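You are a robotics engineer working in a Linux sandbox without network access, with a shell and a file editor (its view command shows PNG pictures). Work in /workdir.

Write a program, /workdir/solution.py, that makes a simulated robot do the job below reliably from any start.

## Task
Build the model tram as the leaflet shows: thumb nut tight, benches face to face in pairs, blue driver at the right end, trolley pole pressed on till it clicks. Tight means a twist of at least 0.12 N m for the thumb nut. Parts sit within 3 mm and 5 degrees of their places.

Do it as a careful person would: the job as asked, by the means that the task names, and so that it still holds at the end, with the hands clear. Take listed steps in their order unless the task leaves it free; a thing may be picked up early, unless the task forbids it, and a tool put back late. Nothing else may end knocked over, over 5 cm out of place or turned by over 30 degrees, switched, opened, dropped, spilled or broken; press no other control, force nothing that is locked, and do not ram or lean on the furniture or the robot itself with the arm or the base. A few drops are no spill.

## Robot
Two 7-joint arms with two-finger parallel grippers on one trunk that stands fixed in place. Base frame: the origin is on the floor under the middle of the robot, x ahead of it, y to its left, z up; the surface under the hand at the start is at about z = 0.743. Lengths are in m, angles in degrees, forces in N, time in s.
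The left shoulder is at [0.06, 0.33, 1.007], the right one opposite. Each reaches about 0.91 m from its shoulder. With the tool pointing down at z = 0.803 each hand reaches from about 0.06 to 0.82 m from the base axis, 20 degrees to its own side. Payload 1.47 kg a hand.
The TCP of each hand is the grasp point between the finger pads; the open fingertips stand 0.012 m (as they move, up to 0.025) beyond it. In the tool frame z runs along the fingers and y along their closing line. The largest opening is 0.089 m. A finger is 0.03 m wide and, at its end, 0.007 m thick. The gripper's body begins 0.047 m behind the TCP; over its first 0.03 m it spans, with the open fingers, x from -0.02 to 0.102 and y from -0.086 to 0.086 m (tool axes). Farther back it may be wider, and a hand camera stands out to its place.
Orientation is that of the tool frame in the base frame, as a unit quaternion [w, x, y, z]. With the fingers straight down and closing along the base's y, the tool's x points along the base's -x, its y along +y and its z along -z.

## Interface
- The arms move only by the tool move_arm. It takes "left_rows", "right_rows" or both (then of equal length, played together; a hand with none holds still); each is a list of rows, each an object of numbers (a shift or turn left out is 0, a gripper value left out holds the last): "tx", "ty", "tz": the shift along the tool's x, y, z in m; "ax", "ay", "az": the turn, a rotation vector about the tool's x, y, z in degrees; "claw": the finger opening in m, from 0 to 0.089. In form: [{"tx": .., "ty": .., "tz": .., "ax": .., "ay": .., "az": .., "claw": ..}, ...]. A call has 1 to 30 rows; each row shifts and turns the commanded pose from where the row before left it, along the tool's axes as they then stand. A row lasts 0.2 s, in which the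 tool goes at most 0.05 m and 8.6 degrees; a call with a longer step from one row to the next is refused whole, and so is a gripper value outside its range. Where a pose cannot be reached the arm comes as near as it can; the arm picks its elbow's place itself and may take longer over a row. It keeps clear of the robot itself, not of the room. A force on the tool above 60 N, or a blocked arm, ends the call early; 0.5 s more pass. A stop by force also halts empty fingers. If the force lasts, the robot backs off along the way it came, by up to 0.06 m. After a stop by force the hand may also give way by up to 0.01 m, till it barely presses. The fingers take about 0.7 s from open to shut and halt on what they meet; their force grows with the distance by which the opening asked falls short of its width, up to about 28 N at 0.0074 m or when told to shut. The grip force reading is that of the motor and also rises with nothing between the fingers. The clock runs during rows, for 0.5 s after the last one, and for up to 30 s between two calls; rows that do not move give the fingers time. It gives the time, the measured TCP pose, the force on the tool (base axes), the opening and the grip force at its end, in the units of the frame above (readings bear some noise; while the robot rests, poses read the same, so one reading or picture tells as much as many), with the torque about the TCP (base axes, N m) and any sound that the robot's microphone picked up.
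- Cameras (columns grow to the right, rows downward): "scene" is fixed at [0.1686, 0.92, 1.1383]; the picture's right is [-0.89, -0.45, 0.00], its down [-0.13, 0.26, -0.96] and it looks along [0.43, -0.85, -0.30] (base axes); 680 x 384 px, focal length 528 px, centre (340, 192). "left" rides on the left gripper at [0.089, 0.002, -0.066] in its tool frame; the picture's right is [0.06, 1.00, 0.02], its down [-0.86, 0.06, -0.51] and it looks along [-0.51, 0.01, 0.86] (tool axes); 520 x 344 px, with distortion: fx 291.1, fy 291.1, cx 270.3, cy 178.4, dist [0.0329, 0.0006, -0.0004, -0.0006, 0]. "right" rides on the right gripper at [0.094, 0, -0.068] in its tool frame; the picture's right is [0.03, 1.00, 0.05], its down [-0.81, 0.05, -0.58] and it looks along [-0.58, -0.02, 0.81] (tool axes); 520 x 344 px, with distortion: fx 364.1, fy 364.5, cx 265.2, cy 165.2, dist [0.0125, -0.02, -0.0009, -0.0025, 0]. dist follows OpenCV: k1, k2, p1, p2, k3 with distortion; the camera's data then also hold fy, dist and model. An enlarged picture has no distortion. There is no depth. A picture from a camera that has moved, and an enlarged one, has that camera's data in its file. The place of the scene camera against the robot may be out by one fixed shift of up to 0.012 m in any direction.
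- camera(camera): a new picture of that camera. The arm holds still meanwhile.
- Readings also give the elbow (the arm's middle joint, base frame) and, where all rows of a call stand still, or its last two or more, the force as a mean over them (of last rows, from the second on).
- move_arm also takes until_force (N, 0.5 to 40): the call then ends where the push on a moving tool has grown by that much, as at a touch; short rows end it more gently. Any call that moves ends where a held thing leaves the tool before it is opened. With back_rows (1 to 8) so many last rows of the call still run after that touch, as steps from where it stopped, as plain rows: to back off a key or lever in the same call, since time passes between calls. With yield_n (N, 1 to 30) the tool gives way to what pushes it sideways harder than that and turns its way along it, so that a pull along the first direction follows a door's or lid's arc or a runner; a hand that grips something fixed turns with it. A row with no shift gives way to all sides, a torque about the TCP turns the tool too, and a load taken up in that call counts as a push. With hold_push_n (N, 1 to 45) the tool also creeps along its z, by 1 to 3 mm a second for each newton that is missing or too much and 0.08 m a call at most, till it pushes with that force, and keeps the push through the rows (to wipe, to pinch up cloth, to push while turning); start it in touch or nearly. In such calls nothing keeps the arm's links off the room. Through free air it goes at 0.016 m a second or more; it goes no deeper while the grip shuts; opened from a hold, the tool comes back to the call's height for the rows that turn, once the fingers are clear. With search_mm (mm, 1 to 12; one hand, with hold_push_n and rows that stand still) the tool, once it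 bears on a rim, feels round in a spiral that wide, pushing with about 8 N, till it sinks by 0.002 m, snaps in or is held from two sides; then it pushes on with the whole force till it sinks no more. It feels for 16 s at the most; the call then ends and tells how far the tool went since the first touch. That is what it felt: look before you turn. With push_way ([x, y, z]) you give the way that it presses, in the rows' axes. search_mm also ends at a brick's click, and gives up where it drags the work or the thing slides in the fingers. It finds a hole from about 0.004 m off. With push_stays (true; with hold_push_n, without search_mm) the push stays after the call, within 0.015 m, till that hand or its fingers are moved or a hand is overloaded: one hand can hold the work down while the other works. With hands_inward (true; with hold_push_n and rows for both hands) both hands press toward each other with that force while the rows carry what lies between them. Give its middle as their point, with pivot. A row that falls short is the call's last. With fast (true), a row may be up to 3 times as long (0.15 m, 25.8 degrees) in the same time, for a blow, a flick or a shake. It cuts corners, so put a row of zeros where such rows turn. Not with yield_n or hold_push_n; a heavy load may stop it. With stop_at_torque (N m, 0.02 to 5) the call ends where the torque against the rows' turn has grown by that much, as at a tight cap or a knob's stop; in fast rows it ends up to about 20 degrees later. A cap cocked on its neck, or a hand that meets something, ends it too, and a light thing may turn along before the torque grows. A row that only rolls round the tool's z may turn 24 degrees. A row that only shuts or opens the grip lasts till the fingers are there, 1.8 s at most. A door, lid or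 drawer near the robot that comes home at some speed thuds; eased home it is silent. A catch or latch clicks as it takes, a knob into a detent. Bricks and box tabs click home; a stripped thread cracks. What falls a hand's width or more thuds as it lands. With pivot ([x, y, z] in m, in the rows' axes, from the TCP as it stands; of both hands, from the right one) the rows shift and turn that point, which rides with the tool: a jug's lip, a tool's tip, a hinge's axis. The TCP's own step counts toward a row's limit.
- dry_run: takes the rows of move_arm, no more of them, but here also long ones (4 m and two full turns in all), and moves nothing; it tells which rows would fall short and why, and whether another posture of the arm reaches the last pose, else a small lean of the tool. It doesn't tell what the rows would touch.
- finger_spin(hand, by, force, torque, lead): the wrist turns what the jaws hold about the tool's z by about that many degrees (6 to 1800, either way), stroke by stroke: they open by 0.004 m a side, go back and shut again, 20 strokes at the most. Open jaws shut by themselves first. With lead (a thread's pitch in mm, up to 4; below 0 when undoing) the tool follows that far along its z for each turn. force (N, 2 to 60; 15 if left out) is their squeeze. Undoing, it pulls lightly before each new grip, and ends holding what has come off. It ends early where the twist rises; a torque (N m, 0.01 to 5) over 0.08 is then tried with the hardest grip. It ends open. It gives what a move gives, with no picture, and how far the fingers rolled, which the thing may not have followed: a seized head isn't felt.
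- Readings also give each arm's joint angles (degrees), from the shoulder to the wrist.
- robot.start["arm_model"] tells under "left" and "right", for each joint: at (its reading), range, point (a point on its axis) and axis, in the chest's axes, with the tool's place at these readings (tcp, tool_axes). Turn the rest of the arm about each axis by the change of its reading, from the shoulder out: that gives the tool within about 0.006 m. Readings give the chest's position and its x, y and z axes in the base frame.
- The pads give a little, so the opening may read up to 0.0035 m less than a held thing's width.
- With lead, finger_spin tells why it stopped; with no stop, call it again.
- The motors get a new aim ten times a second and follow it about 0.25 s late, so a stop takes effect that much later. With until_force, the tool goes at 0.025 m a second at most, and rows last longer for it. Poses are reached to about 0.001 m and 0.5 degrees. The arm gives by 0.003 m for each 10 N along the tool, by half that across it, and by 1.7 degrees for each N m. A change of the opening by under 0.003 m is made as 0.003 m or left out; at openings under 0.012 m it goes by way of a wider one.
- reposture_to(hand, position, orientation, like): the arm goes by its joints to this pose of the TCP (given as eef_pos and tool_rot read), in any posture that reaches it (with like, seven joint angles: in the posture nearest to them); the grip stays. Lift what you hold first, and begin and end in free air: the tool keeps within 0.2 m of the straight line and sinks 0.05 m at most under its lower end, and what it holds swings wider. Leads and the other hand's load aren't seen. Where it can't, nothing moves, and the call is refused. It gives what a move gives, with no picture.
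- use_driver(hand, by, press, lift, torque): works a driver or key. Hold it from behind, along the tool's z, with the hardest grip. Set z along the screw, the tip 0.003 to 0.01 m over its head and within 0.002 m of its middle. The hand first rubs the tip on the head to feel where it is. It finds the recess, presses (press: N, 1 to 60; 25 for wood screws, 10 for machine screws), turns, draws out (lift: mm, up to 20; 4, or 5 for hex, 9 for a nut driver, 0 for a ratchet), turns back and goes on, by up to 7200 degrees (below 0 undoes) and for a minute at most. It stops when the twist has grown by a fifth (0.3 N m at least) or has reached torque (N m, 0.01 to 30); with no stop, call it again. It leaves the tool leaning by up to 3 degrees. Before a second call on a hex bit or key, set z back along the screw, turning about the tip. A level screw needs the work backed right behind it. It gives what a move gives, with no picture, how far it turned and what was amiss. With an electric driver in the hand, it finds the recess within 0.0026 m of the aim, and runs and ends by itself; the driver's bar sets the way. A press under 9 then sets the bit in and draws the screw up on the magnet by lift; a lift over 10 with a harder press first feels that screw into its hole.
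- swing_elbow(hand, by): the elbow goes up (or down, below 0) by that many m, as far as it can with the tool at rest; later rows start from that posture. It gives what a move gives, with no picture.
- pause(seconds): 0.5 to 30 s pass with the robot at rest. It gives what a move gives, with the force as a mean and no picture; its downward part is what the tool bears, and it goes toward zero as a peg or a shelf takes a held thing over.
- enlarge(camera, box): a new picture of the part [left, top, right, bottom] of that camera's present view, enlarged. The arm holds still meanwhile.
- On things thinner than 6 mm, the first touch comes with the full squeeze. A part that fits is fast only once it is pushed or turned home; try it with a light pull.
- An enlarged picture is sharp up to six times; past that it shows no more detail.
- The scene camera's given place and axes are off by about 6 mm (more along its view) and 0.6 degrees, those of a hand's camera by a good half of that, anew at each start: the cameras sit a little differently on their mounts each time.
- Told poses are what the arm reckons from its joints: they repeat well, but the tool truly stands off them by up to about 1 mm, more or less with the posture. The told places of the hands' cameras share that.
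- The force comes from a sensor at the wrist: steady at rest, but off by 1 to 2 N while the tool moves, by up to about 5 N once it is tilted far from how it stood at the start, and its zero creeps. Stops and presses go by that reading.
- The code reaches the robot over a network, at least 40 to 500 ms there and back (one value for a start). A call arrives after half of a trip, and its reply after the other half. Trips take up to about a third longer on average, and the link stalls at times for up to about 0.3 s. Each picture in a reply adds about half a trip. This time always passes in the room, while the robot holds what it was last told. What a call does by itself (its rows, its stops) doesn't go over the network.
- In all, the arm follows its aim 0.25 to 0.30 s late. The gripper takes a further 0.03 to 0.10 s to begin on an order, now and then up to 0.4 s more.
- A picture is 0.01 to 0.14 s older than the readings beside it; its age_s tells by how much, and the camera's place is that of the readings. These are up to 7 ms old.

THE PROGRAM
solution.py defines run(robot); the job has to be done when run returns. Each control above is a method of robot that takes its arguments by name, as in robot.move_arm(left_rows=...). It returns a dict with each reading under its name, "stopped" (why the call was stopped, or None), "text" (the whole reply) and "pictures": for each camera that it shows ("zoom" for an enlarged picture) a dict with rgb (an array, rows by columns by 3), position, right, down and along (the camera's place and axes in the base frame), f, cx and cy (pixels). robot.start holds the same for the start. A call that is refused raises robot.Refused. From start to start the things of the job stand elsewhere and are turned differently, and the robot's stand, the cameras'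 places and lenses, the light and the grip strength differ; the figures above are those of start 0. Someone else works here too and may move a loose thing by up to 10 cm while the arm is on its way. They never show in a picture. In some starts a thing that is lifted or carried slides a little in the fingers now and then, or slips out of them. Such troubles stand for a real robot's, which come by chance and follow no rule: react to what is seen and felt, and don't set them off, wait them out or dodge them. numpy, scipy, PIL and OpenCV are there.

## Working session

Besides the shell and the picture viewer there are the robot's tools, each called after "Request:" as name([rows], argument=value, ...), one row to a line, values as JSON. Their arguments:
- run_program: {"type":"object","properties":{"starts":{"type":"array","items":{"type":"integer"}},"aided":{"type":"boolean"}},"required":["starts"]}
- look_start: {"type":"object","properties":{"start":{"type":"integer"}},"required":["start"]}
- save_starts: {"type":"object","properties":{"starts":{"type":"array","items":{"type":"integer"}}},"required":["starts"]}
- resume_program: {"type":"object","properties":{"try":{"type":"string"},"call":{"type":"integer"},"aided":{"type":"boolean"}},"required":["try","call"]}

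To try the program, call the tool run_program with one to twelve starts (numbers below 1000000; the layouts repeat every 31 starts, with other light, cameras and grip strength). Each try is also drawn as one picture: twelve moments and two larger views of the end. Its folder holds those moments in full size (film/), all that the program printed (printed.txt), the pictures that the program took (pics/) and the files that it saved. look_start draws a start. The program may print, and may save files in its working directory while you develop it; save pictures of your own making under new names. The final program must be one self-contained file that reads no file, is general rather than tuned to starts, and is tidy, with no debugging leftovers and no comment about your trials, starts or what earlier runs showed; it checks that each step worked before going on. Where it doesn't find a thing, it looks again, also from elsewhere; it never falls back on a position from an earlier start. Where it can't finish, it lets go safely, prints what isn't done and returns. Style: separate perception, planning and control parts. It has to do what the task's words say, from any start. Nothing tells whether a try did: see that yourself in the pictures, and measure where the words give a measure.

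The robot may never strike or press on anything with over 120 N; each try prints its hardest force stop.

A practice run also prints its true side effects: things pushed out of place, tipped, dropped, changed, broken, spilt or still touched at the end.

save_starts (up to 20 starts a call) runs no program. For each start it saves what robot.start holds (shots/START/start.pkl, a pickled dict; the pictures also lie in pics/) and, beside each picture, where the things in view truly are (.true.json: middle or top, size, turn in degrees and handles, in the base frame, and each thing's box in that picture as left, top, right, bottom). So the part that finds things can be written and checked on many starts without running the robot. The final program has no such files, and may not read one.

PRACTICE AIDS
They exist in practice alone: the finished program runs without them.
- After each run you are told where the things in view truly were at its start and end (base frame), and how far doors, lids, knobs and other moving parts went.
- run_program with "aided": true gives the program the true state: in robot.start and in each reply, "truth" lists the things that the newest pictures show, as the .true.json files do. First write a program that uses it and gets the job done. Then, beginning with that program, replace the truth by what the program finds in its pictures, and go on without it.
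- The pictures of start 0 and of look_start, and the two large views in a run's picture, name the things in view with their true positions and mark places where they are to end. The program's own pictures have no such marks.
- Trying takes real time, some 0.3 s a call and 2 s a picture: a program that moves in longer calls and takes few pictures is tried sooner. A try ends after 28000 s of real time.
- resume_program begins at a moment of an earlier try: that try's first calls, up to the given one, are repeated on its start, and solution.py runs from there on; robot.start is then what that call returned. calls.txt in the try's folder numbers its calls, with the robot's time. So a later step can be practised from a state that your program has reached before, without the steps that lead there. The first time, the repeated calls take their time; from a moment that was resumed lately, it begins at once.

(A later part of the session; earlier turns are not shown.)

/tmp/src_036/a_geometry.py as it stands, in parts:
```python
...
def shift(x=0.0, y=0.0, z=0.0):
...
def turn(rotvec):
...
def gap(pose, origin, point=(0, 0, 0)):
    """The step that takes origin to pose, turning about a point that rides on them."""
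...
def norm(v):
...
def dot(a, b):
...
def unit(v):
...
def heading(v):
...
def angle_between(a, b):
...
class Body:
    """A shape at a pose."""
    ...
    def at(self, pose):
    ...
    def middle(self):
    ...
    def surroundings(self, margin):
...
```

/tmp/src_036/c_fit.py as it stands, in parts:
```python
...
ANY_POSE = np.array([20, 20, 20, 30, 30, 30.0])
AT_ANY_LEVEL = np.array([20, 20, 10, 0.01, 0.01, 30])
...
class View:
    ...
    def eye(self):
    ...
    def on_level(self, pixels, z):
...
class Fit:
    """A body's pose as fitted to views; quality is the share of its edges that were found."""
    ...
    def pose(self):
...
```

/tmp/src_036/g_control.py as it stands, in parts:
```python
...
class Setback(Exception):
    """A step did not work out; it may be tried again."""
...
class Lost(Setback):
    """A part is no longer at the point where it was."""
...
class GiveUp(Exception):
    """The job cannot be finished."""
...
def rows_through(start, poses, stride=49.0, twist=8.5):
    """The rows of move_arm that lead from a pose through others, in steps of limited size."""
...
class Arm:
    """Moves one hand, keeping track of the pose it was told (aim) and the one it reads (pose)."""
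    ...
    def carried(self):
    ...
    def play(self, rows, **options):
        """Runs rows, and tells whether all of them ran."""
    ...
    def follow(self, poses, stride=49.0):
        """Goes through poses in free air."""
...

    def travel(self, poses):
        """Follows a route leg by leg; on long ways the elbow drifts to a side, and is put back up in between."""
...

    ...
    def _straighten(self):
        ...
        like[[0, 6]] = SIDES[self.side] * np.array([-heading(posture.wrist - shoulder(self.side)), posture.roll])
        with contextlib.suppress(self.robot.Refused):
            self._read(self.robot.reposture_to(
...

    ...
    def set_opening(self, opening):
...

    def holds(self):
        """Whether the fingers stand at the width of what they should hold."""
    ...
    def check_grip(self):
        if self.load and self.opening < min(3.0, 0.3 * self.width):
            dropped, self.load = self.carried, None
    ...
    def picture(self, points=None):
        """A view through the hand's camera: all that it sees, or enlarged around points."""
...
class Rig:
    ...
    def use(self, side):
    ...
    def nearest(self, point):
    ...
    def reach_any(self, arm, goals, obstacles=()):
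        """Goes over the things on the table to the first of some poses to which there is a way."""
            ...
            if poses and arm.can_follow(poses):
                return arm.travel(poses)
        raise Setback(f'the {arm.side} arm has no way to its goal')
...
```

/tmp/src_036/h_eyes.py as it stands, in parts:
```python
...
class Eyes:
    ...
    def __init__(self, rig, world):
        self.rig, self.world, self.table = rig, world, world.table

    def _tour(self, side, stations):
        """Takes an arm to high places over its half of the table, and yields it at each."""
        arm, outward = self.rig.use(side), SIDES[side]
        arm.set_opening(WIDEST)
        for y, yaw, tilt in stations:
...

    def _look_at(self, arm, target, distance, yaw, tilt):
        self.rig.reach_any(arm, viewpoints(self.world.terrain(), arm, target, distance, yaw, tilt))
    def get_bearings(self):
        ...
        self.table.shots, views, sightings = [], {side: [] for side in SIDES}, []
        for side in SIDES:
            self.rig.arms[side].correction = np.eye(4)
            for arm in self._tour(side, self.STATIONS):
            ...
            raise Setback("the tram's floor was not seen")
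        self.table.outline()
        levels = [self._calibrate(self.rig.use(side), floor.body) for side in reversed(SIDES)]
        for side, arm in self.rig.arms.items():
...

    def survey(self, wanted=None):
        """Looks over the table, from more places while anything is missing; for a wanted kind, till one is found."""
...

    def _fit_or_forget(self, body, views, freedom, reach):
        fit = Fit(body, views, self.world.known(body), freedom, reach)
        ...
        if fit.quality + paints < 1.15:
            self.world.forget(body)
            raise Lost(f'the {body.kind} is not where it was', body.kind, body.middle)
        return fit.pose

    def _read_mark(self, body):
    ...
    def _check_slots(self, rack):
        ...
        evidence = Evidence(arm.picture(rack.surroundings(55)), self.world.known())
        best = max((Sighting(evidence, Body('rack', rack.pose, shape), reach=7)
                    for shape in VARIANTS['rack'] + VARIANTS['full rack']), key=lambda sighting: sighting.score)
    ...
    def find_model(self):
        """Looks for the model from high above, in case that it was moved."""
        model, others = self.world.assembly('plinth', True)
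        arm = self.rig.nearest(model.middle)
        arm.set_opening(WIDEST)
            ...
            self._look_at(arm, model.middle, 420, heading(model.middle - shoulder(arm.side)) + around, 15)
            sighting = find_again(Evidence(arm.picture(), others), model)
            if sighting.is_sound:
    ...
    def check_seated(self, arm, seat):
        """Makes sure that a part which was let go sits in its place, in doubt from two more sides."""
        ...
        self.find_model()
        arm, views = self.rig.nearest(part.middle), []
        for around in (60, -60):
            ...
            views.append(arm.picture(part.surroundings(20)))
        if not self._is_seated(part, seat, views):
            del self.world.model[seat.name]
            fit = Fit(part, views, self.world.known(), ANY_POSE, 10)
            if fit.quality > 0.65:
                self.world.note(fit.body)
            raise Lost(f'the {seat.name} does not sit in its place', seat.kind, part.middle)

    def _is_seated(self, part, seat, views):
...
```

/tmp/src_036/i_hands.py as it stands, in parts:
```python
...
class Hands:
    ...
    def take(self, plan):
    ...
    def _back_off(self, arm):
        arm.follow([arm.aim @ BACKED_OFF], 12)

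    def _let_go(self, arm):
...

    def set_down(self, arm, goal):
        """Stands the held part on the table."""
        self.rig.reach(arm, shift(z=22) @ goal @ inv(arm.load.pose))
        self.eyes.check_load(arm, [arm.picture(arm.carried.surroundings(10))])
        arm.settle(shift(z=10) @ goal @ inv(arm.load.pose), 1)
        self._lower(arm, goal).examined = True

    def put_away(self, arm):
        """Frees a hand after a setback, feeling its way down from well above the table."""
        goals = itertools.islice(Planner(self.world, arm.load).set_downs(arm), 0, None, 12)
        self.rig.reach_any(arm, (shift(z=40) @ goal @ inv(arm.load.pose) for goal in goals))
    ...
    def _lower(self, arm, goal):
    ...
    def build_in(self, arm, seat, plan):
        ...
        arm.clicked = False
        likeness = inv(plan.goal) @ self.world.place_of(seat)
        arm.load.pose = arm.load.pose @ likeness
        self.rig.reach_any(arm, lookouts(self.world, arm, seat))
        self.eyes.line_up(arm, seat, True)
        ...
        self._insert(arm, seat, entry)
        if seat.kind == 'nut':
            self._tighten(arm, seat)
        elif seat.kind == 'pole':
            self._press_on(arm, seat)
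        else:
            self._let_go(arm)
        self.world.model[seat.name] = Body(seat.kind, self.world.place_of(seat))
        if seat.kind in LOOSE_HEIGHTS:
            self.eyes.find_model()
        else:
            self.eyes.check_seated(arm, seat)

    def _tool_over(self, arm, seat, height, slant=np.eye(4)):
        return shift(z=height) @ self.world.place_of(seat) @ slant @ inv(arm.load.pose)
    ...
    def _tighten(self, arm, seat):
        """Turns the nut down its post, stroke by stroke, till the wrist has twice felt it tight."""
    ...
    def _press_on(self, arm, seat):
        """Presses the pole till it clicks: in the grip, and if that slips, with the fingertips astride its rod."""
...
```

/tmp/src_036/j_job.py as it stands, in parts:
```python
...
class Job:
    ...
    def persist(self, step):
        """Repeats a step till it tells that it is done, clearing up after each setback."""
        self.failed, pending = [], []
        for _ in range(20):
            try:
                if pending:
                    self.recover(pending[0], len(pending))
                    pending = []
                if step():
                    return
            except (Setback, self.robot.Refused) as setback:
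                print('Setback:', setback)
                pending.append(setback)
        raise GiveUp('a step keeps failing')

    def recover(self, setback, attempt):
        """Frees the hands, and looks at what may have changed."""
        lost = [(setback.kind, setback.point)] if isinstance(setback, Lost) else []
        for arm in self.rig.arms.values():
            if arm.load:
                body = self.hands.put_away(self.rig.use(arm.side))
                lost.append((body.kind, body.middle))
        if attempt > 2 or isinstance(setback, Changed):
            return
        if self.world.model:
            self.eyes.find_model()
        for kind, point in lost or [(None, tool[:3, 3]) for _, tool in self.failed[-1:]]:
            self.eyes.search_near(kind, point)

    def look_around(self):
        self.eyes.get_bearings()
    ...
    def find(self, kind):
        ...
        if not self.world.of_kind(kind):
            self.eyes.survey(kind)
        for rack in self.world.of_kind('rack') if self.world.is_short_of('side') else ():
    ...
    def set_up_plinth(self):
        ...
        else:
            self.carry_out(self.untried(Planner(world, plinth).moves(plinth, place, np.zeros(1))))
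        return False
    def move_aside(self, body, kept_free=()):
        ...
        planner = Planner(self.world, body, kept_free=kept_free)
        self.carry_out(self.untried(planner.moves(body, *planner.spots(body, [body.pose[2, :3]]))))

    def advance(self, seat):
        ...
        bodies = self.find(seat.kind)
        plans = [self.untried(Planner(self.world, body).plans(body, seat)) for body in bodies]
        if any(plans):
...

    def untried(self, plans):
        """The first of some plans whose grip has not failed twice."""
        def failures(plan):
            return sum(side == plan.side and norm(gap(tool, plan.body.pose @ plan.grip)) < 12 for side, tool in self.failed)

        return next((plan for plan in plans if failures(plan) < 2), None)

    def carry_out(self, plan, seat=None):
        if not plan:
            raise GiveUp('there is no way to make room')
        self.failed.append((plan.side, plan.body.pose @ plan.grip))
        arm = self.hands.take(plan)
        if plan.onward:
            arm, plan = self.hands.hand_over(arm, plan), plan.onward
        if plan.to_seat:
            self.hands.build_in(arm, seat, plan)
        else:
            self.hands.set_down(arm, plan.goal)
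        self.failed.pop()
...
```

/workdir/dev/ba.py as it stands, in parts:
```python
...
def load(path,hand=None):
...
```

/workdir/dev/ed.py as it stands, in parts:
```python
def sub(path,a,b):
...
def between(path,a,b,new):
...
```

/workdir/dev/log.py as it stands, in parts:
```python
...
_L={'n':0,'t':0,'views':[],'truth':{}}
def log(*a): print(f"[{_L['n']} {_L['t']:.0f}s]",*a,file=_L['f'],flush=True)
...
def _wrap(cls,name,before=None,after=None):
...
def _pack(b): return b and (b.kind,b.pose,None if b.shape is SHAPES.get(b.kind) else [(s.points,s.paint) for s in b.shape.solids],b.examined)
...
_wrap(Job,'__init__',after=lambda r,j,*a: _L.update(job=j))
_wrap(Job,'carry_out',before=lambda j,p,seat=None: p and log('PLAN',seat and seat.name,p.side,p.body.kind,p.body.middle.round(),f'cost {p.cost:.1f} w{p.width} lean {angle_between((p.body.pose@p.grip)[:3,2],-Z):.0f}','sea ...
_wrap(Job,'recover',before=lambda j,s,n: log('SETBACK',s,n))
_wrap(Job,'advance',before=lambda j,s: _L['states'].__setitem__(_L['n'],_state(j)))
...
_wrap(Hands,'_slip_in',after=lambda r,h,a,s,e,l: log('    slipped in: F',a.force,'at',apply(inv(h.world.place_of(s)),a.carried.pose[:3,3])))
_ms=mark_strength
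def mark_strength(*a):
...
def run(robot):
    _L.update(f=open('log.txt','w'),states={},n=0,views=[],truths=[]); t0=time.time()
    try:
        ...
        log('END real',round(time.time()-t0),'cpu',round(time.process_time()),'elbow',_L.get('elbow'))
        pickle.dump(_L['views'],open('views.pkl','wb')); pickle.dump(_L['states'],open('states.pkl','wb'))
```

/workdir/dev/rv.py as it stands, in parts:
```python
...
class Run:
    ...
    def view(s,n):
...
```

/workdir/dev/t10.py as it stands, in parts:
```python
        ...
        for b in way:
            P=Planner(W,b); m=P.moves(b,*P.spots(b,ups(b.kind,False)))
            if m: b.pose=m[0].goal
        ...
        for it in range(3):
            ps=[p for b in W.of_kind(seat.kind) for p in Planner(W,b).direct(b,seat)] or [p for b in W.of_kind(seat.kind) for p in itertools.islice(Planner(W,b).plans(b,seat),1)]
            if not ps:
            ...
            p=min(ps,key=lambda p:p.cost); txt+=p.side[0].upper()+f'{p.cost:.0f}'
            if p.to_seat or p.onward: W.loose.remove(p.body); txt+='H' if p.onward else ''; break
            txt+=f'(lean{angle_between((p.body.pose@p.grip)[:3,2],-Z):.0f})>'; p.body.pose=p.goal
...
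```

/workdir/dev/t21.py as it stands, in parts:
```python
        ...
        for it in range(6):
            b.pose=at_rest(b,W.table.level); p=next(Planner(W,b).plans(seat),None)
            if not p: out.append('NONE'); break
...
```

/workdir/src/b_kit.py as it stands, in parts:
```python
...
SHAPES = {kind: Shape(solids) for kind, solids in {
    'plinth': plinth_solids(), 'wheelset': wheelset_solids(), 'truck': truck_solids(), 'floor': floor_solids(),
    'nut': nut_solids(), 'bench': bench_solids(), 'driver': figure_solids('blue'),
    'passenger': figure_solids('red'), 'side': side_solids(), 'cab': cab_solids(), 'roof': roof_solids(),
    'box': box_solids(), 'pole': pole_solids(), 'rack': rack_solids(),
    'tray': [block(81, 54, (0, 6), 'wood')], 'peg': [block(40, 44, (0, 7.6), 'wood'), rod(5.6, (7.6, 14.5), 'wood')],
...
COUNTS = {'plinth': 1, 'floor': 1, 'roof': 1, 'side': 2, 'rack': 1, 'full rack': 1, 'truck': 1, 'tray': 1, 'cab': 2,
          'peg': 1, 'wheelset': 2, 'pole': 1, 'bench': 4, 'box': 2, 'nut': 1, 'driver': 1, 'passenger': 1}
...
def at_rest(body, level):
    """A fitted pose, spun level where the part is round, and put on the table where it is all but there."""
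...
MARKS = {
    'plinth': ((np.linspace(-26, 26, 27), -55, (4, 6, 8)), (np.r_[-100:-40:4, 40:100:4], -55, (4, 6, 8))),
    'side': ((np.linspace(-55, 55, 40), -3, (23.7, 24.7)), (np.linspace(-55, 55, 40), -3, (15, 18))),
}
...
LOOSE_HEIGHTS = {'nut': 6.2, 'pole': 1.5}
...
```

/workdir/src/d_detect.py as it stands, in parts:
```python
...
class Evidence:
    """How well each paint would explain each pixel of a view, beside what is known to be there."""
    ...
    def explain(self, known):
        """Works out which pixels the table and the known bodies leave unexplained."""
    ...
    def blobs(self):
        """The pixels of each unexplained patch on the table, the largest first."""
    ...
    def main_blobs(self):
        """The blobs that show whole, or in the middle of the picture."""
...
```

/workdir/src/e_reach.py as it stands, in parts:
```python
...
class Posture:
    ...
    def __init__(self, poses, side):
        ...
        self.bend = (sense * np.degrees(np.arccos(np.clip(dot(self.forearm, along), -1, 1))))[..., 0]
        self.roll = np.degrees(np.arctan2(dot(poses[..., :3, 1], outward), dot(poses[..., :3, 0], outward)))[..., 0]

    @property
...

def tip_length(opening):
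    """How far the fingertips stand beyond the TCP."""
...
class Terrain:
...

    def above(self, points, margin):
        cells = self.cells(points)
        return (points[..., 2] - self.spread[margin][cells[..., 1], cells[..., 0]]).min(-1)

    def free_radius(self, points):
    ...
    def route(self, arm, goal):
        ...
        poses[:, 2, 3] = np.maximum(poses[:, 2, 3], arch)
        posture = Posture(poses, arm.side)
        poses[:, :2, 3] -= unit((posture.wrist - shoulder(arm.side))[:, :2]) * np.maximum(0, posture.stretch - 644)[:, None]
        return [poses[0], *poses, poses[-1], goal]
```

```bash
cd /workdir/dev && cat > /tmp/e.py <<'E'
from ed import *
sub('e_reach.py','''        self.roll = np.degrees(np.arctan2(dot(poses[..., :3, 1], outward), dot(poses[..., :3, 0], outward)))[..., 0]
''','''        self.roll = heading((dot(poses[..., :3, 0], outward), dot(poses[..., :3, 1], outward)))[..., 0]
        self.twist = heading((dot(axis * sense, hinge), dot(axis * sense, np.cross(hinge, self.forearm))))[..., 0]
''')
sub('e_reach.py','''def tip_length(''','''def within_reach(poses, side):
    """Tool poses drawn in toward the shoulder as far as the arm's length asks."""
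    posture, poses = Posture(poses, side), poses.copy()
    poses[..., :2, 3] -= unit((posture.wrist - shoulder(side))[..., :2]) * np.maximum(0, posture.stretch - 644)[..., None]
    return poses


def tip_length(''')
between('e_reach.py',"        posture = Posture(poses, arm.side)\n        poses[:, :2, 3] -=","        return [poses[0], *poses","        poses = within_reach(poses, arm.side)\n")
between('g_control.py',"    def travel(self, poses):","        with contextlib.suppress(self.robot.Refused):",'''    def travel(self, poses, table):
        """Follows a route leg by leg; on long ways the elbow drifts to a side, and is put back up in between."""
        while poses:
            if self._is_askew(table):
                self.follow(poses[:1])
                self._straighten()
            count = int(np.clip((table.wall_gap(self.elbow) - 90) / 9, 4, 15))
            self.follow(poses[:count], 25 if self.load else 49)
            poses = poses[count:]

    def _is_askew(self, table):
        way, elbow = unit(Posture(self.pose, self.side).wrist - shoulder(self.side)), self.elbow - shoulder(self.side)
        hinge = unit(np.cross(Z, way))
        outward = SIDES[self.side] * heading((elbow @ np.cross(way, hinge), elbow @ hinge))
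        return abs(self.joints[2]) > 40 or not -25 < outward < (6 if table.wall_gap(self.elbow) < 135 else 25)

    def _straighten(self):
        goal = within_reach(shift(z=70) @ self.aim, self.side)
        posture, like = Posture(goal, self.side), self.joints * (0, 1, 0, 1, 0, 1, 0)
        like[[0, 4, 6]] = SIDES[self.side] * np.array([-heading(posture.wrist - shoulder(self.side)), posture.twist, posture.roll])
''')
sub('g_control.py',"return arm.travel(poses)","return arm.travel(poses, self.world.table)")
sub('g_control.py',"if self.load and self.opening < min(3.0, 0.3 * self.width):","if self.load and ('left the tool' in (self.stopped or '') or self.opening < min(3.0, 0.3 * self.width)):")

sub('h_eyes.py',"""        self.rig, self.world, self.table = rig, world, world.table
""","""        self.rig, self.world, self.table = rig, world, world.table
        self.doubted, self.refuted = set(), []
""")
between('h_eyes.py',"    def _tour(self","    def _look_at",'''    def _tour(self, sides, stations):
        """Takes each arm to high places over its half of the table, and yields it at each."""
        for side, (y, yaw, tilt) in itertools.product(sides, stations):
            arm, outward = self.rig.use(side), SIDES[side]
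            arm.open_wide()
            with contextlib.suppress(Setback):
                self.rig.reach_any(arm, (viewpoint(arm.mount, np.array([620, outward * (y - inward), self.table.level]),
                                                   490, attitude(outward * yaw, tilt, 17), 0) for inward in (0, 60, 120)))
                yield arm

    def _circle(self, target, distance, angles):
        """Takes the nearer arm around a target, and yields it at each pair of roll and tilt."""
        for around, tilt in angles:
            arm = self.rig.nearest(target)
            arm.open_wide()
            self._look_at(arm, target, distance, heading(target - shoulder(arm.side)) + around, tilt)
            yield arm

''')
between('h_eyes.py',"        for side in SIDES:\n            self.rig.arms[side].correction","        self.table.outline()\n        levels",'''        for arm in self._tour(SIDES, self.STATIONS):
            arm.correction = np.eye(4)
            evidence = Evidence(arm.picture(), [])
            views[arm.side].append(evidence.view)
            self.table.add(evidence)
            sightings += [Sighting([evidence], body, AT_ANY_LEVEL) for blob in evidence.blobs()
                          for _, body in guesses(evidence, blob, ['floor'], [self.table.level])[:1]]
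        floor = max(sightings, key=lambda sighting: sighting.score + 0.3 * min(0.7, sighting.shown), default=None)
        if not floor or floor.score < 0.62:
            raise Setback("the tram's floor was not seen")
''')
between('h_eyes.py',"    def survey(self","    def _fit_or_forget",'''    def survey(self):
        """Looks over the table, from more places while anything is missing."""
        for arm in self._grand_tour():
            self.scan(arm)
            if not any(map(self.world.is_short_of, COUNTS)):
                return

    def _grand_tour(self):
        return itertools.chain(self._tour(SIDES, self.STATIONS), self._tour(SIDES, self.MORE_STATIONS))

    def search(self, kind, point=None):
        """Looks around a point, or else everywhere, for a missing part that may lie any way and on anything."""
        world, leads, followed = self.world, [], []
        self.doubted.add(kind)
        if point is not None:
            point = np.r_[point[:2], world.terrain().height(point) + 12]
            leads.append((0.3, point))
        for arm in self._grand_tour() if point is None else self._circle(point, 350, ((60, 15), (-60, 15), (0, 15))):
            evidence = self.scan(arm)
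            leads += clues(evidence, kind, self.table) if world.is_short_of(kind) else []
            new = (spot for strength, spot in sorted(leads, key=lambda lead: -lead[0]) if strength > 0.2
                   and all(norm(spot - old) > 15 + SHAPES[kind].radius / 4 for old in followed))
            for spot in itertools.islice(new, 2):
                if world.is_short_of(kind):
                    followed.append(spot)
                    self._follow_up(kind, spot)
            if not world.is_short_of(kind) or point is None and world.of_kind(kind):
                return

    def _follow_up(self, kind, spot):
        body = self._pin_down(kind, spot, 15 + SHAPES[kind].radius / 2, self.world.known())
        if body:
            body.examined = kind not in MARKS
            self.world.note(body)

    def _pin_down(self, kind, spot, spread, known):
        """Looks at a spot from three sides, and returns the part that lies there in whatever way, or None."""
        radius = SHAPES[kind].radius
        evidences = [Evidence(arm.picture(spot + (radius + spread + 8) * np.vstack([np.eye(3), -np.eye(3)])), known)
                     for arm in self._circle(spot, 200 + radius, ((100, -15), (0, 0), (-100, -15)))]
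        body = find_in_any_pose(evidences, kind, spot, spread)
        return body and body.at(at_rest(body, self.table.level))

    def scan(self, arm):
        """Takes in all that a camera sees from where it is, and returns the evidence of its wide view."""
        world, level = self.world, self.table.level
        wide = Evidence(arm.picture(), world.known())
        world.loose = [body for body in world.loose if not wide.denies(body)]
        kinds = [kind for kind in COUNTS if world.left_to_build(kind)]
        wide.explain(world.known())
        for blob in wide.blobs():
            spot = wide.view.on_level(blob.mean(0), level)
            if not wide.is_worth_a_look(blob, spot) or self.table.edge_gap(spot) < 0:
                continue
            corners = wide.view.on_level([blob.min(0) - 10, blob.max(0) + 10], level)
            close = Evidence(arm.picture(corners), world.known())
            for body in recognise(close, kinds, level):
                if not any(map(body.is_same, self.refuted)):
                    world.note(body)
            wide.explain(world.known())
            if wide.covered[blob[:, 1], blob[:, 0]].mean() < 0.2 and any(close.sharpness(b) > 0.4 for b in close.main_blobs()):
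                world.note(stray(wide.view, blob, level))
        return wide

    def examine(self, body):
        """Looks closer where needed: at how a part that may have fallen lies, at a mark, or into the rack."""
        if body.examined:
            return
        if body.kind in (*self.doubted, 'pole'):
            found = self._pin_down(body.kind, body.middle, 12, self.world.known(body))
            if not found:
                self.refuted.append(body)
                self._give_up_on(body)
            body.pose = found.pose
        if body.kind in MARKS:
            self._read_mark(body)
        if body.kind == 'rack':
            self._check_slots(body)
        body.examined = True

    def _give_up_on(self, body):
        self.world.forget(body)
        raise Lost(f'the {body.kind} is not where it was', body.kind, body.middle)

''')
sub('h_eyes.py',"""            self.world.forget(body)
            raise Lost(f'the {body.kind} is not where it was', body.kind, body.middle)
        return fit.pose""","""            self._give_up_on(body)
        return fit.pose""")
s=open('/workdir/src/h_eyes.py').read().replace('arm.set_opening(WIDEST)','arm.open_wide()').replace("Sighting(evidence, Body('rack'","Sighting([evidence], Body('rack'"); open('/workdir/src/h_eyes.py','w').write(s)
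between('h_eyes.py',"        arm = self.rig.nearest(model.middle)","            sighting = find_again","        for arm in self._circle(model.middle, 420, ((0, 15), (50, 15), (-50, 15))):\n")
between('h_eyes.py',"        arm, views = self.rig.nearest(part.middle), []","        if not self._is_seated(part, seat, views)","        views = [arm.picture(part.surroundings(20)) for arm in self._circle(part.middle, 230, ((60, 10), (-60, 10)))]\n")
between('h_eyes.py',"            fit = Fit(part, views, self.world.known(), ANY_POSE, 10)","            raise Lost(f'the {seat.name} does not sit","")
sub('g_control.py',"    def holds(self):",'''    def open_wide(self):
        if self.opening < WIDEST - 4:
            self.set_opening(WIDEST)

    def holds(self):''')
sub('e_reach.py','''    def above(self, points, margin):
        cells = self.cells(points)
        return (points[..., 2] - self.spread[margin][cells[..., 1], cells[..., 0]]).min(-1)
''','''    def height(self, points, margin=2):
        cells = self.cells(points)
        return self.spread[margin][cells[..., 1], cells[..., 0]]

    def above(self, points, margin):
        return (points[..., 2] - self.height(points, margin)).min(-1)
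''')
sub('i_hands.py',"arm.follow([arm.aim @ BACKED_OFF], 12)","arm.follow([within_reach(arm.aim @ BACKED_OFF, arm.side)], 12)")
sub('i_hands.py',"likeness = inv(plan.goal) @ self.world.place_of(seat)","likeness = inv(plan.ending)")
sub('i_hands.py',"lookouts(self.world, arm, seat))","easiest_first(lookouts(self.world, seat) @ inv(arm.load.pose), arm.side))")
sub('i_hands.py',"Planner(self.world, arm.load).set_downs(arm)","Planner(self.world, arm.carried).set_downs(arm)")
sub('i_hands.py','''    def set_down(self, arm, goal):
        """Stands the held part on the table."""
''','''    def set_down(self, arm, plan):
        """Stands the held part on the table; if it was turned over, it will be looked at again."""
        goal = plan.goal
''')
sub('i_hands.py',"self._lower(arm, goal).examined = True","self._lower(arm, goal).examined = goal[2, :3] @ plan.body.pose[2, :3] > 0.999")
between('i_hands.py',"        if seat.kind == 'nut':\n            self._tighten","    def _tool_over",'''        if seat.kind == 'nut':
            self._tighten(arm, seat)
        if seat.kind == 'pole':
            self._press_on(arm, seat)
        self.world.model[seat.name] = Body(seat.kind, self.world.place_of(seat))
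        if seat.kind in LOOSE_HEIGHTS:
            return self.eyes.find_model()
        self._let_go(arm)
        self.eyes.check_seated(arm, seat)

''')
between('j_job.py',"        self.failed, pending = [], []","    def look_around",'''        self.failed, pending = [], []
        for _ in range(30):
            try:
                if pending:
                    self.recover(pending)
                    pending = []
                if step():
                    return
            except (Setback, self.robot.Refused) as setback:
                print('Setback:', setback)
                pending.append(setback)
        raise GiveUp('a step keeps failing')

    def recover(self, setbacks):
        """Frees the hands, and looks at what may have changed."""
        lost = [(setback.kind, setback.point) for setback in setbacks if isinstance(setback, Lost)]
        for arm in self.rig.arms.values():
            if arm.load:
                body = self.hands.put_away(self.rig.use(arm.side))
                lost.append((body.kind, body.middle))
        if len(setbacks) > 2 or isinstance(setbacks[0], Changed):
            return
        if self.world.model:
            self.eyes.find_model()
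        for kind, point in lost or [(plan.body.kind, plan.body.middle) for plan, _ in self.failed[-1:]]:
            self.eyes.search(kind, point)

''')
sub('j_job.py',"self.eyes.survey(kind)","self.eyes.search(kind)")
sub('j_job.py',".moves(plinth, place, np.zeros(1))",".moves(place, np.zeros(1))")
sub('j_job.py',"planner.moves(body, *planner.spots(body, [body.pose[2, :3]]))","planner.moves(*planner.spots(body.pose[2, :3]))")
s=open('/workdir/src/j_job.py').read().replace('.plans(body, seat)','.plans(seat)'); open('/workdir/src/j_job.py','w').write(s)
between('j_job.py',"    def untried(","        if plan.onward:",'''    def untried(self, plans):
        """The first of some plans that has not failed twice at the same spot, nor four times with the same arm."""
        def is_spent(plan):
            alike = [tool for old, tool in self.failed if old.side == plan.side and (old.goal is None) == (plan.goal is None)]
            repeats = sum(norm(gap(tool, plan.body.pose @ plan.grip)) < 12 for tool in alike)
            return repeats > 1 or plan.goal is None and len(alike) % 8 > 3

        return next(itertools.filterfalse(is_spent, plans), None)

    def carry_out(self, plan, seat=None):
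        if not plan:
            raise GiveUp('there is no way to make room')
        self.failed.append((plan, plan.body.pose @ plan.grip))
        arm = self.hands.take(plan)
''')
between('j_job.py',"    def untried(","    def carry_out",'''    def untried(self, plans):
        """The first of some plans whose grip has not failed twice."""
        def failures(plan):
            return sum(old.side == plan.side and norm(gap(tool, plan.body.pose @ plan.grip)) < 12 for old, tool in self.failed)

        return next((plan for plan in plans if failures(plan) < 2), None)

''')
sub('j_job.py',"if plan.to_seat:","if plan.goal is None:")
sub('j_job.py',"self.hands.set_down(arm, plan.goal)","self.hands.set_down(arm, plan)")
sub('/workdir/dev/log.py',"'seat' if p.to_seat else 'handover' if p.onward else p.goal[:3,3].round()","'up',p.body.pose[2,:3].round(1),'seat' if p.goal is None else 'handover' if p.onward else f'{p.goal[:3,3].round()} {p.goal[2,:3].round(1)} to {angle_between((p.goal@p.grip)[:3,2],-Z):.0f}'")
sub('/workdir/dev/log.py',"before=lambda j,s,n: log('SETBACK',s,n))","before=lambda j,s: log('SETBACK',s[-1],len(s)))")
sub('/workdir/dev/log.py',"_ms=mark_strength","""_wrap(Eyes,'_pin_down',after=lambda r,e,k,s,sp,kn: (log('  PIN',k,s.round(),round(sp),r and (r.middle.round(),r.pose[2,:3].round(2)),round(_L.get('score',0),2)),_L['pins'].append(([v['n'] for v in _L['views'][-3:]],k,s,sp,[_pack(b) for b in kn],_pack(r)))))
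_wrap(Sighting,'__init__',after=lambda r,s,*a,**k: _L.update(score=s.score))
_ms=mark_strength""")
sub('/workdir/dev/log.py',"truths=[]);","truths=[],pins=[]);")
sub('/workdir/dev/log.py',"pickle.dump(_L['states'],open('states.pkl','wb'))","pickle.dump(_L['states'],open('states.pkl','wb')); pickle.dump(_L['pins'],open('pins.pkl','wb'))")
E
python3 - < /tmp/e.py && cd .. && python3 dev/build.py dev/log.py && cd dev && cat t17.py && (python3 t7.py 3 4 | cut -c1-300; python3 t10.py 0 1 2 3)
```

```text
2769 lines
# replay of the zoom views of a survey
from rv import *
R=Run(sys.argv[1]); W=None; t=time.time()
for n,d in R.meta.items():
    if d['tag']!='scan':
        if W: break
        continue
    v=R.view(n)
    if not W: W=v.world; W.loose=[]
    if v.f<400: continue
    ev=Evidence(v,W.known()); s0=[round(ev.sharpness(b),2) for b in ev.main_blobs()]
    B=recognise(ev,COUNTS,W.table.level,None)
    for b in B: W.note(b)
    print(n,np.array(s0),[(b.kind,*map(int,b.middle.round())) for b in B],np.array([round(ev.sharpness(b),2) for b in ev.main_blobs()]))
print(round(time.time()-t),'s missing',{k:n-len(W.of_kind(k)) for k,n in COUNTS.items() if n!=len(W.of_kind(k))})Traceback (most recent call last):
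  File "/workdir/dev/t7.py", line 10, in <module>
    for x in recognise(ev,COUNTS,z,None):
             ~~~~~~~~~^^^^^^^^^^^^^^^^^^
TypeError: recognise() takes 3 positional arguments but 4 were given
Traceback (most recent call last):
  File "/workdir/dev/t10.py", line 22, in <module>
    m=Planner(W,pl).moves(pl,places[k:k+1],np.zeros(1)); out.append(f'move {m[0].cost:.1f}' if m else 'NO MOVE'); pl.pose=places[k]; W.reserved=[]
TypeError: Planner.moves() takes 3 positional arguments but 4 were given
```

```bash
cd /workdir/dev && sed -i 's/recognise(ev,COUNTS,z,None)/recognise(ev,COUNTS,z)/' t7.py && sed -i 's/W.table.level,None)/W.table.level)/' t17.py && sed -i 's/P.moves(b,\*P.spots(b,ups(b.kind,False)))/P.moves(*P.spots(Z))/; s/moves(pl,places/moves(places/; s/direct(b,seat)/direct(seat)/; s/plans(b,seat)/plans(seat)/; s/p.to_seat or/p.goal is None or/' t10.py && cat > drop.py <<'E'
# dev only: lets go of a carried part at a random point, once for each seat, to practise the recovery
_D={'rng':None,'done':set(),'seat':None}
_travel=Arm.travel
def _dropping_travel(arm,poses,table):
    rng=_D['rng']=_D['rng'] or np.random.default_rng(int(abs(table.level*1000)))
    if arm.load and _D['seat'] and _D['seat'] not in _D['done']:
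        _D['done'].add(_D['seat'])
        if rng.random()<DROP_RATE:
            k=int(rng.integers(3,len(poses)+1)) if len(poses)>3 else len(poses); part=list(poses[:k])
            if k>3: _travel(arm,part[:-2],table); part=part[-2:]
            if rng.random()<.5: part[-1]=shift(z=10)@part[-1]@turn(rng.uniform(-15,15,3)*(1,1,0))
            rows=rows_through(arm.aim,part,25)+[{}]*3; rows[max(0,len(rows)-6)]['claw']=min(.088,arm.opening/1000+.02); arm.aim=part[-1]
            arm.play(rows); log('DROPPED',arm.load.kind,arm.carried.middle.round(),k,len(poses)); arm.stopped='left the tool'; arm.check_grip()
    _travel(arm,poses,table)
Arm.travel=_dropping_travel
DROP_RATE=0.6
E
(python3 t7.py 3 4 5| cut -c1-300 & python3 t10.py 0 1 2 3 4 5 6 7; wait); python3 t17.py 036_start37 | tail -22; python3 t20.py 036_start11 036_start10
```

```text
3 31 s  missing {}
0 35s plinth [716. -49.] c112.1 -> [640.  20.] c8.3 clear [] move 2.1 bench:R8(lean15)>R1 bench:NONE driver:R6(lean0)>L0 cab:R7(lean0)>L0 cab:R9(lean30)>R0 roof:L13(lean15)>L0
1 9s plinth [ 738. -174.] c112.3 -> [ 580. -120.] c10.7 clear ['floor'] move 0.7 side:L6(lean0)>R0 roof:L12(lean15)>L0
2 5s plinth [646.  52.] c109.6 -> [600.  20.] c6.8 clear ['bench'] move 0.6
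3 14s plinth [716.  36.] c113.9 -> [600. -20.] c6.9 clear ['passenger'] move 2.1
4 7s plinth [609.  -2.] c3.4 cab:R6(lean0)>L0
5 7s plinth [622. 175.] c7.4 wheelset:R6(lean0)>L0 bench:R10(lean30)>L1
6 12s plinth [671.  17.] c111.3 -> [580. -20.] c4.9 clear [] move 0.6 wheelset:R6(lean0)>R0 wheelset:R7(lean0)>R0
7 7s plinth [623. -21.] c3.4 bench:R6(lean0)>R0
97 [0.97] [('bench', 441, -186, 761)] []
102 [0.99 0.84] [('rack', 621, 273, 752), ('side', 643, 274, 779), ('side', 599, 273, 779), ('tray', 497, 355, 750)] []
103 [0.98] [('roof', 734, 312, 763)] []
104 [] [] []
105 [0.93] [('bench', 613, 445, 761)] []
117 [0.99] [('floor', 452, 41, 751)] []
118 [0.99] [('cab', 562, -208, 775)] []
119 [0.98] [('wheelset', 466, -238, 758)] []
120 [0.64] [('bench', 520, -279, 761)] []
121 [0.97] [('passenger', 403, -264, 767)] []
122 [0.98] [('driver', 685, -249, 767)] []
129 [0.99 0.97] [('cab', 500, -368, 775), ('bench', 550, -418, 761)] []
130 [0.93] [('peg', 708, -338, 754)] []
131 [0.96] [('wheelset', 553, -327, 758)] []
132 [0.98] [('box', 640, -471, 755)] []
133 [0.96] [('nut', 478, -518, 754)] []
134 [0.98] [('pole', 663, -382, 755)] []
138 [] [] []
165 [] [] []
166 [] [] []
171 [] [] []
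28 s missing {'full rack': 1, 'tray': -1}
036_start11 (array([931.99, -60.73, 880.97]), np.float64(-17.5), np.float64(418.0)) 960.0
036_start10 (array([997.02,  98.37, 874.61]), np.float64(-1.5000000000000002), np.float64(432.0)) 430.0Traceback (most recent call last):
  File "/workdir/dev/t7.py", line 3, in <module>
    V,B,z=cached(s); t=time.time(); T=Table(z); W=World(T)
          ~~~~~~^^^
  File "/workdir/dev/t8.py", line 5, in cached
    V=load_views(f'/workdir/runs/{RUNS[s]}_start{s}/views.pkl'); B=true_bodies(s)
                                  ~~~~^^^
KeyError: 4
```

```bash
cd /workdir && wc -l src/*.py && cat dev/drop.py && cat dev/log.py && cat dev/build.py && cat dev/sl.py
```

```text
   256 src/a_geometry.py
   329 src/b_kit.py
   253 src/c_fit.py
   354 src/d_detect.py
    88 src/d_fallen.py
   173 src/e_reach.py
   394 src/f_plan.py
   229 src/g_control.py
   258 src/h_eyes.py
   196 src/i_hands.py
   148 src/j_job.py
  2678 total
# dev only: lets go of a carried part at a random point, once for each seat, to practise the recovery
_D={'rng':None,'done':set(),'seat':None}
_travel=Arm.travel
def _dropping_travel(arm,poses,table):
    rng=_D['rng']=_D['rng'] or np.random.default_rng(int(abs(table.level*1000)))
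    if arm.load and _D['seat'] and _D['seat'] not in _D['done']:
        _D['done'].add(_D['seat'])
        if rng.random()<DROP_RATE:
            k=int(rng.integers(3,len(poses)+1)) if len(poses)>3 else len(poses); part=list(poses[:k])
            if k>3: _travel(arm,part[:-2],table); part=part[-2:]
            if rng.random()<.5: part[-1]=shift(z=10)@part[-1]@turn(rng.uniform(-15,15,3)*(1,1,0))
            rows=rows_through(arm.aim,part,25)+[{}]*3; rows[max(0,len(rows)-6)]['claw']=min(.088,arm.opening/1000+.02); arm.aim=part[-1]
            arm.play(rows); log('DROPPED',arm.load.kind,arm.carried.middle.round(),k,len(poses)); arm.stopped='left the tool'; arm.check_grip()
    _travel(arm,poses,table)
Arm.travel=_dropping_travel
DROP_RATE=0.6


# ---------------- dev logging ----------------
import pickle, time, traceback, sys, base64, zlib
np.set_printoptions(precision=2,suppress=True,linewidth=220)
_L={'n':0,'t':0,'views':[],'truth':{}}
def log(*a): print(f"[{_L['n']} {_L['t']:.0f}s]",*a,file=_L['f'],flush=True)
class Proxy:
    def __init__(s,r): s._r=r; s.start=r.start; s.Refused=r.Refused
    def __getattr__(s,name):
        def call(**k):
            _L['n']+=1
            try: r=getattr(s._r,name)(**k)
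            except s.Refused as e: log('REFUSED',name,e); raise
            _L['t']=r.get('time_s',_L['t']); tr=r.get('truth'); _L['last']=r
            if tr: _L['truth']=tr; _L['truths'].append((_L['n'],tr))
            std=('time_s','left_','right_','chest','truth','left joints allow','right joints allow')
            extra=[l for l in r['text'].splitlines() if l.strip() and not l.startswith(std)]
            if name in('finger_spin',) or name=='dry_run' and 'every row is in reach' not in r['text'] or name=='move_arm' and (r['stopped'] and 'until_force' not in k and 'stop_at_torque' not in k or any(w in ' '.join(extra) for w in ('heard','reach','left the','leant','search','slid'))): log('   <',name,' | '.join(extra)[:420])
            if name=='reposture_to': log('   reposture',k['hand'],np.round(k['like']),'from',_L['job'].rig.arms[k['hand']].joints.round(),'to',np.round(r[k['hand']+'_joint angles']),'miss',1000*(np.array(r[k['hand']+'_eef_pos'])-k['position']),extra)
            if 'right_elbow' in r: _L['elbow']=min(_L.get('elbow',0),r['right_elbow'][1])
            if 'hold_push_n' in k: log('   < pushed',k['hold_push_n'],*[(r[s+'_ft_force'],r[s+'_eef_pos'][2]) for s in SIDES if s+'_rows' in k])
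            return r
        return call
def _wrap(cls,name,before=None,after=None):
    old=getattr(cls,name)
    def new(*a,**k):
        if before: before(*a,**k)
        r=old(*a,**k)
        if after: after(r,*a,**k)
        return r
    setattr(cls,name,new)
def _pack(b): return b and (b.kind,b.pose,None if b.shape is SHAPES.get(b.kind) else [(s.points,s.paint) for s in b.shape.solids],b.examined)
def _unpack(p):
    if not p: return None
    b=Body(p[0],p[1],p[2] and Shape([Solid(*s) for s in p[2]])); b.examined=p[3]; return b
def _state(job):
    w=job.world; t=w.table
    return dict(loose=[_pack(b) for b in w.loose],model={k:_pack(b) for k,b in w.model.items()},reserved=[_pack(b) for b in w.reserved],table=(t.level,t.frame,t.low,t.high,_pack(t.leaflet)),
      arms={s:dict(aim=a.aim,correction=a.correction,green=a.green,load=_pack(a.load),width=a.width) for s,a in job.rig.arms.items()})
def _restore(job,st):
    w=job.world; t=w.table; w.loose=[_unpack(p) for p in st['loose']]; w.model={k:_unpack(p) for k,p in st['model'].items()}; w.reserved=[_unpack(p) for p in st['reserved']]
    t.level,t.frame,t.low,t.high,l=st['table']; t.leaflet=_unpack(l)
    for s,d in st['arms'].items(): job.rig.arms[s].__dict__.update(d); job.rig.arms[s].load=_unpack(d['load'])
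def _pic(v,a,*_):
    v.n=_L['n']; _L['views'].append(dict(n=v.n,side=a.side,f=v.f,cx=v.centre[0]+.5,cy=v.centre[1]+.5,pose=v.pose,tool=a.pose,opening=a.opening,green=v.green,tag=sys._getframe(2).f_code.co_name,state=_state(_L['job']),truth=_L['truth']))
_wrap(Arm,'picture',after=_pic)
def _fit(r,f,body,views,*a,**k):
    who=sys._getframe(2).f_code.co_name
    if who!='__init__':
        g=gap(f.pose,body.pose,body.shape.middle); log(f'    fit {who} {body.kind} q={f.quality:.2f} n={f.count}',f.axes.T@g)
_wrap(Fit,'__init__',after=_fit)
_wrap(World,'note',before=lambda w,b: log('    note',b.kind,b.middle.round(),round(heading(b.pose[:,0])),b.pose[2,:3]))
_wrap(Job,'__init__',after=lambda r,j,*a: _L.update(job=j))
_wrap(Job,'carry_out',before=lambda j,p,seat=None: p and log('PLAN',seat and seat.name,p.side,p.body.kind,p.body.middle.round(),f'cost {p.cost:.1f} w{p.width} lean {angle_between((p.body.pose@p.grip)[:3,2],-Z):.0f}','up',p.body.pose[2,:3].round(1),'seat' if p.goal is None else 'handover' if p.onward else f'{p.goal[:3,3].round()} {p.goal[2,:3].round(1)} to {angle_between((p.goal@p.grip)[:3,2],-Z):.0f}'))
_wrap(Job,'recover',before=lambda j,s: log('SETBACK',s[-1],len(s)))
_wrap(Job,'advance',before=lambda j,s: _L['states'].__setitem__(_L['n'],_state(j)))
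_wrap(Hands,'_height',after=lambda r,h,a,s: log(f'  HEIGHT {s.name} {r:.2f} F',a.force,'T',a.torque,'off',apply(inv(h.world.place_of(s)),a.carried.pose[:3,3])))
_wrap(Hands,'_grasp',after=lambda r,h,a,b,p: log(f'  grasp {a.opening:.1f}/{p.width}',gap(a.load.pose,inv(p.grip)),a.force))
_wrap(Arm,'settle',after=lambda r,a,g,t=3: t>1 and log('    settled',gap(a.pose,g),'offset',a.offset))
_wrap(Eyes,'_calibrate',after=lambda r,e,a,f: log('CAL',a.side,round(r,2),gap(a.correction,np.eye(4))))
_wrap(Table,'outline',after=lambda r,T: log('TABLE',round(heading(T.frame[:,0]),1),T.frame[:2,3],T.low,T.high,T.leaflet and T.leaflet.middle))
_wrap(Arm,'twist',before=lambda a,*_,**k: setattr(a,'_f',a.force),after=lambda r,a,*_,**k: k and log('    spun',a.pose[:3,3],round(a.opening,1),a._f,a.force,a.torque,a.roll,a.stopped))
_wrap(Arm,'feel',after=lambda r,a,g,s,f=4: a.load and s<2 and log('    felt',r,f'{a.pose[2,3]-g[2,3]:.2f} above goal; xy',(a.pose-g)[:2,3],'F',a.force))
_wrap(Hands,'_slip_in',after=lambda r,h,a,s,e,l: log('    slipped in: F',a.force,'at',apply(inv(h.world.place_of(s)),a.carried.pose[:3,3])))
_wrap(Eyes,'_pin_down',after=lambda r,e,k,s,sp,kn: (log('  PIN',k,s.round(),round(sp),r and (r.middle.round(),r.pose[2,:3].round(2)),round(_L.get('score',0),2)),_L['pins'].append(([v['n'] for v in _L['views'][-3:]],k,s,sp,[_pack(b) for b in kn],_pack(r)))))
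_wrap(Sighting,'__init__',after=lambda r,s,*a,**k: _L.update(score=s.score))
_ms=mark_strength
def mark_strength(*a):
    r=_ms(*a); log('    mark',a[1].kind,r); return r
_run=run
def run(robot):
    _L.update(f=open('log.txt','w'),states={},n=0,views=[],truths=[],pins=[]); t0=time.time()
    try:
        if 'STATE' in globals():
            _L['n']=STATE_N; job=Job(Proxy(robot)); _restore(job,pickle.loads(zlib.decompress(base64.b64decode(STATE))))
            if 'experiment' in globals(): experiment(job)
            else:
                try:
                    for seat in SEATS:
                        if seat.name not in job.world.model: job.persist(functools.partial(job.advance,seat))
                except GiveUp as e: print('Giving up',e)
                job.finish()
        else: _run(Proxy(robot))
    except Exception:
        log(traceback.format_exc()); print(traceback.format_exc()[-1200:])
    finally:
        log('END real',round(time.time()-t0),'cpu',round(time.process_time()),'elbow',_L.get('elbow'))
        pickle.dump(_L['views'],open('views.pkl','wb')); pickle.dump(_L['states'],open('states.pkl','wb')); pickle.dump(_L['pins'],open('pins.pkl','wb'))
import sys,glob,pickle,zlib,base64,ast,builtins,symtable
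# usage: build.py [extra files appended...] [RUNDIR:N to embed saved state]
src=''.join(open(f).read() for f in sorted(glob.glob('/workdir/src/*.py')))
for f in sys.argv[1:]:
    if ':' in f:
        d,n=f.split(':'); d=glob.glob(f'/workdir/runs/{d}*')[0]; st={**{v['n']:v['state'] for v in pickle.load(open(d+'/views.pkl','rb'))},**pickle.load(open(d+'/states.pkl','rb'))}[int(n)]
        src+=f'\nSTATE_N={n}\nSTATE={base64.b64encode(zlib.compress(pickle.dumps(st)))!r}\n'
    else: src+='\n\n'+open(f).read()
open('/workdir/solution.py','w').write(src); g={'__name__':'__main__'}; exec(compile(src,'solution.py','exec'),g); print(len(src.splitlines()),'lines')
def walk(t):
    for s in t.get_symbols():
        if t.get_name()!='top' and s.is_global() and s.is_referenced() and s.get_name() not in g and not hasattr(builtins,s.get_name()) and s.get_name() not in('STATE','STATE_N','experiment'): print('UNDEFINED',s.get_name(),'in',t.get_name())
    for c in t.get_children(): walk(c)
walk(symtable.symtable(src,'s','exec'))
# very short log: one line for each plan
import sys,glob,re
for d in sorted(glob.glob(f'/workdir/runs/{sys.argv[1]}*')):
    out=[]; cur=''
    for l in open(d+'/log.txt'):
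        m=re.match(r'\[(\d+) (\d+)s\] +(.*)',l)
        if not m: out.append(l.rstrip()[:150]); continue
        n,t,s=m.groups(); s=re.sub(' +',' ',s)
        if s.startswith('PLAN'):
            k=re.search(r'(left|right) (\w+) \[',s); lean=re.search(r'lean (\d+)',s)[1]
            out.append(f" |{n} {k[1][0].upper()}:{k[2]}"+('' if s.endswith('seat') else '-hand' if s.endswith('handover') else f'-mv{lean}'))
        elif s.startswith('HEIGHT'): out.append(' '+re.search(r' (-?\d+\.\d)\d F',s)[1])
        elif s.startswith('< pushed'): out.append(' p'+s.split()[2])
        elif s.startswith('< dry_run'): out.append(' ~')
        elif s.startswith(('SETBACK','END','REFUSED','<','Traceback')): out.append(f'\n  [{n} {t}s] {s[:130]}\n')
    print(d.split('/')[-1],''.join(out).replace('\n\n','\n'))
```

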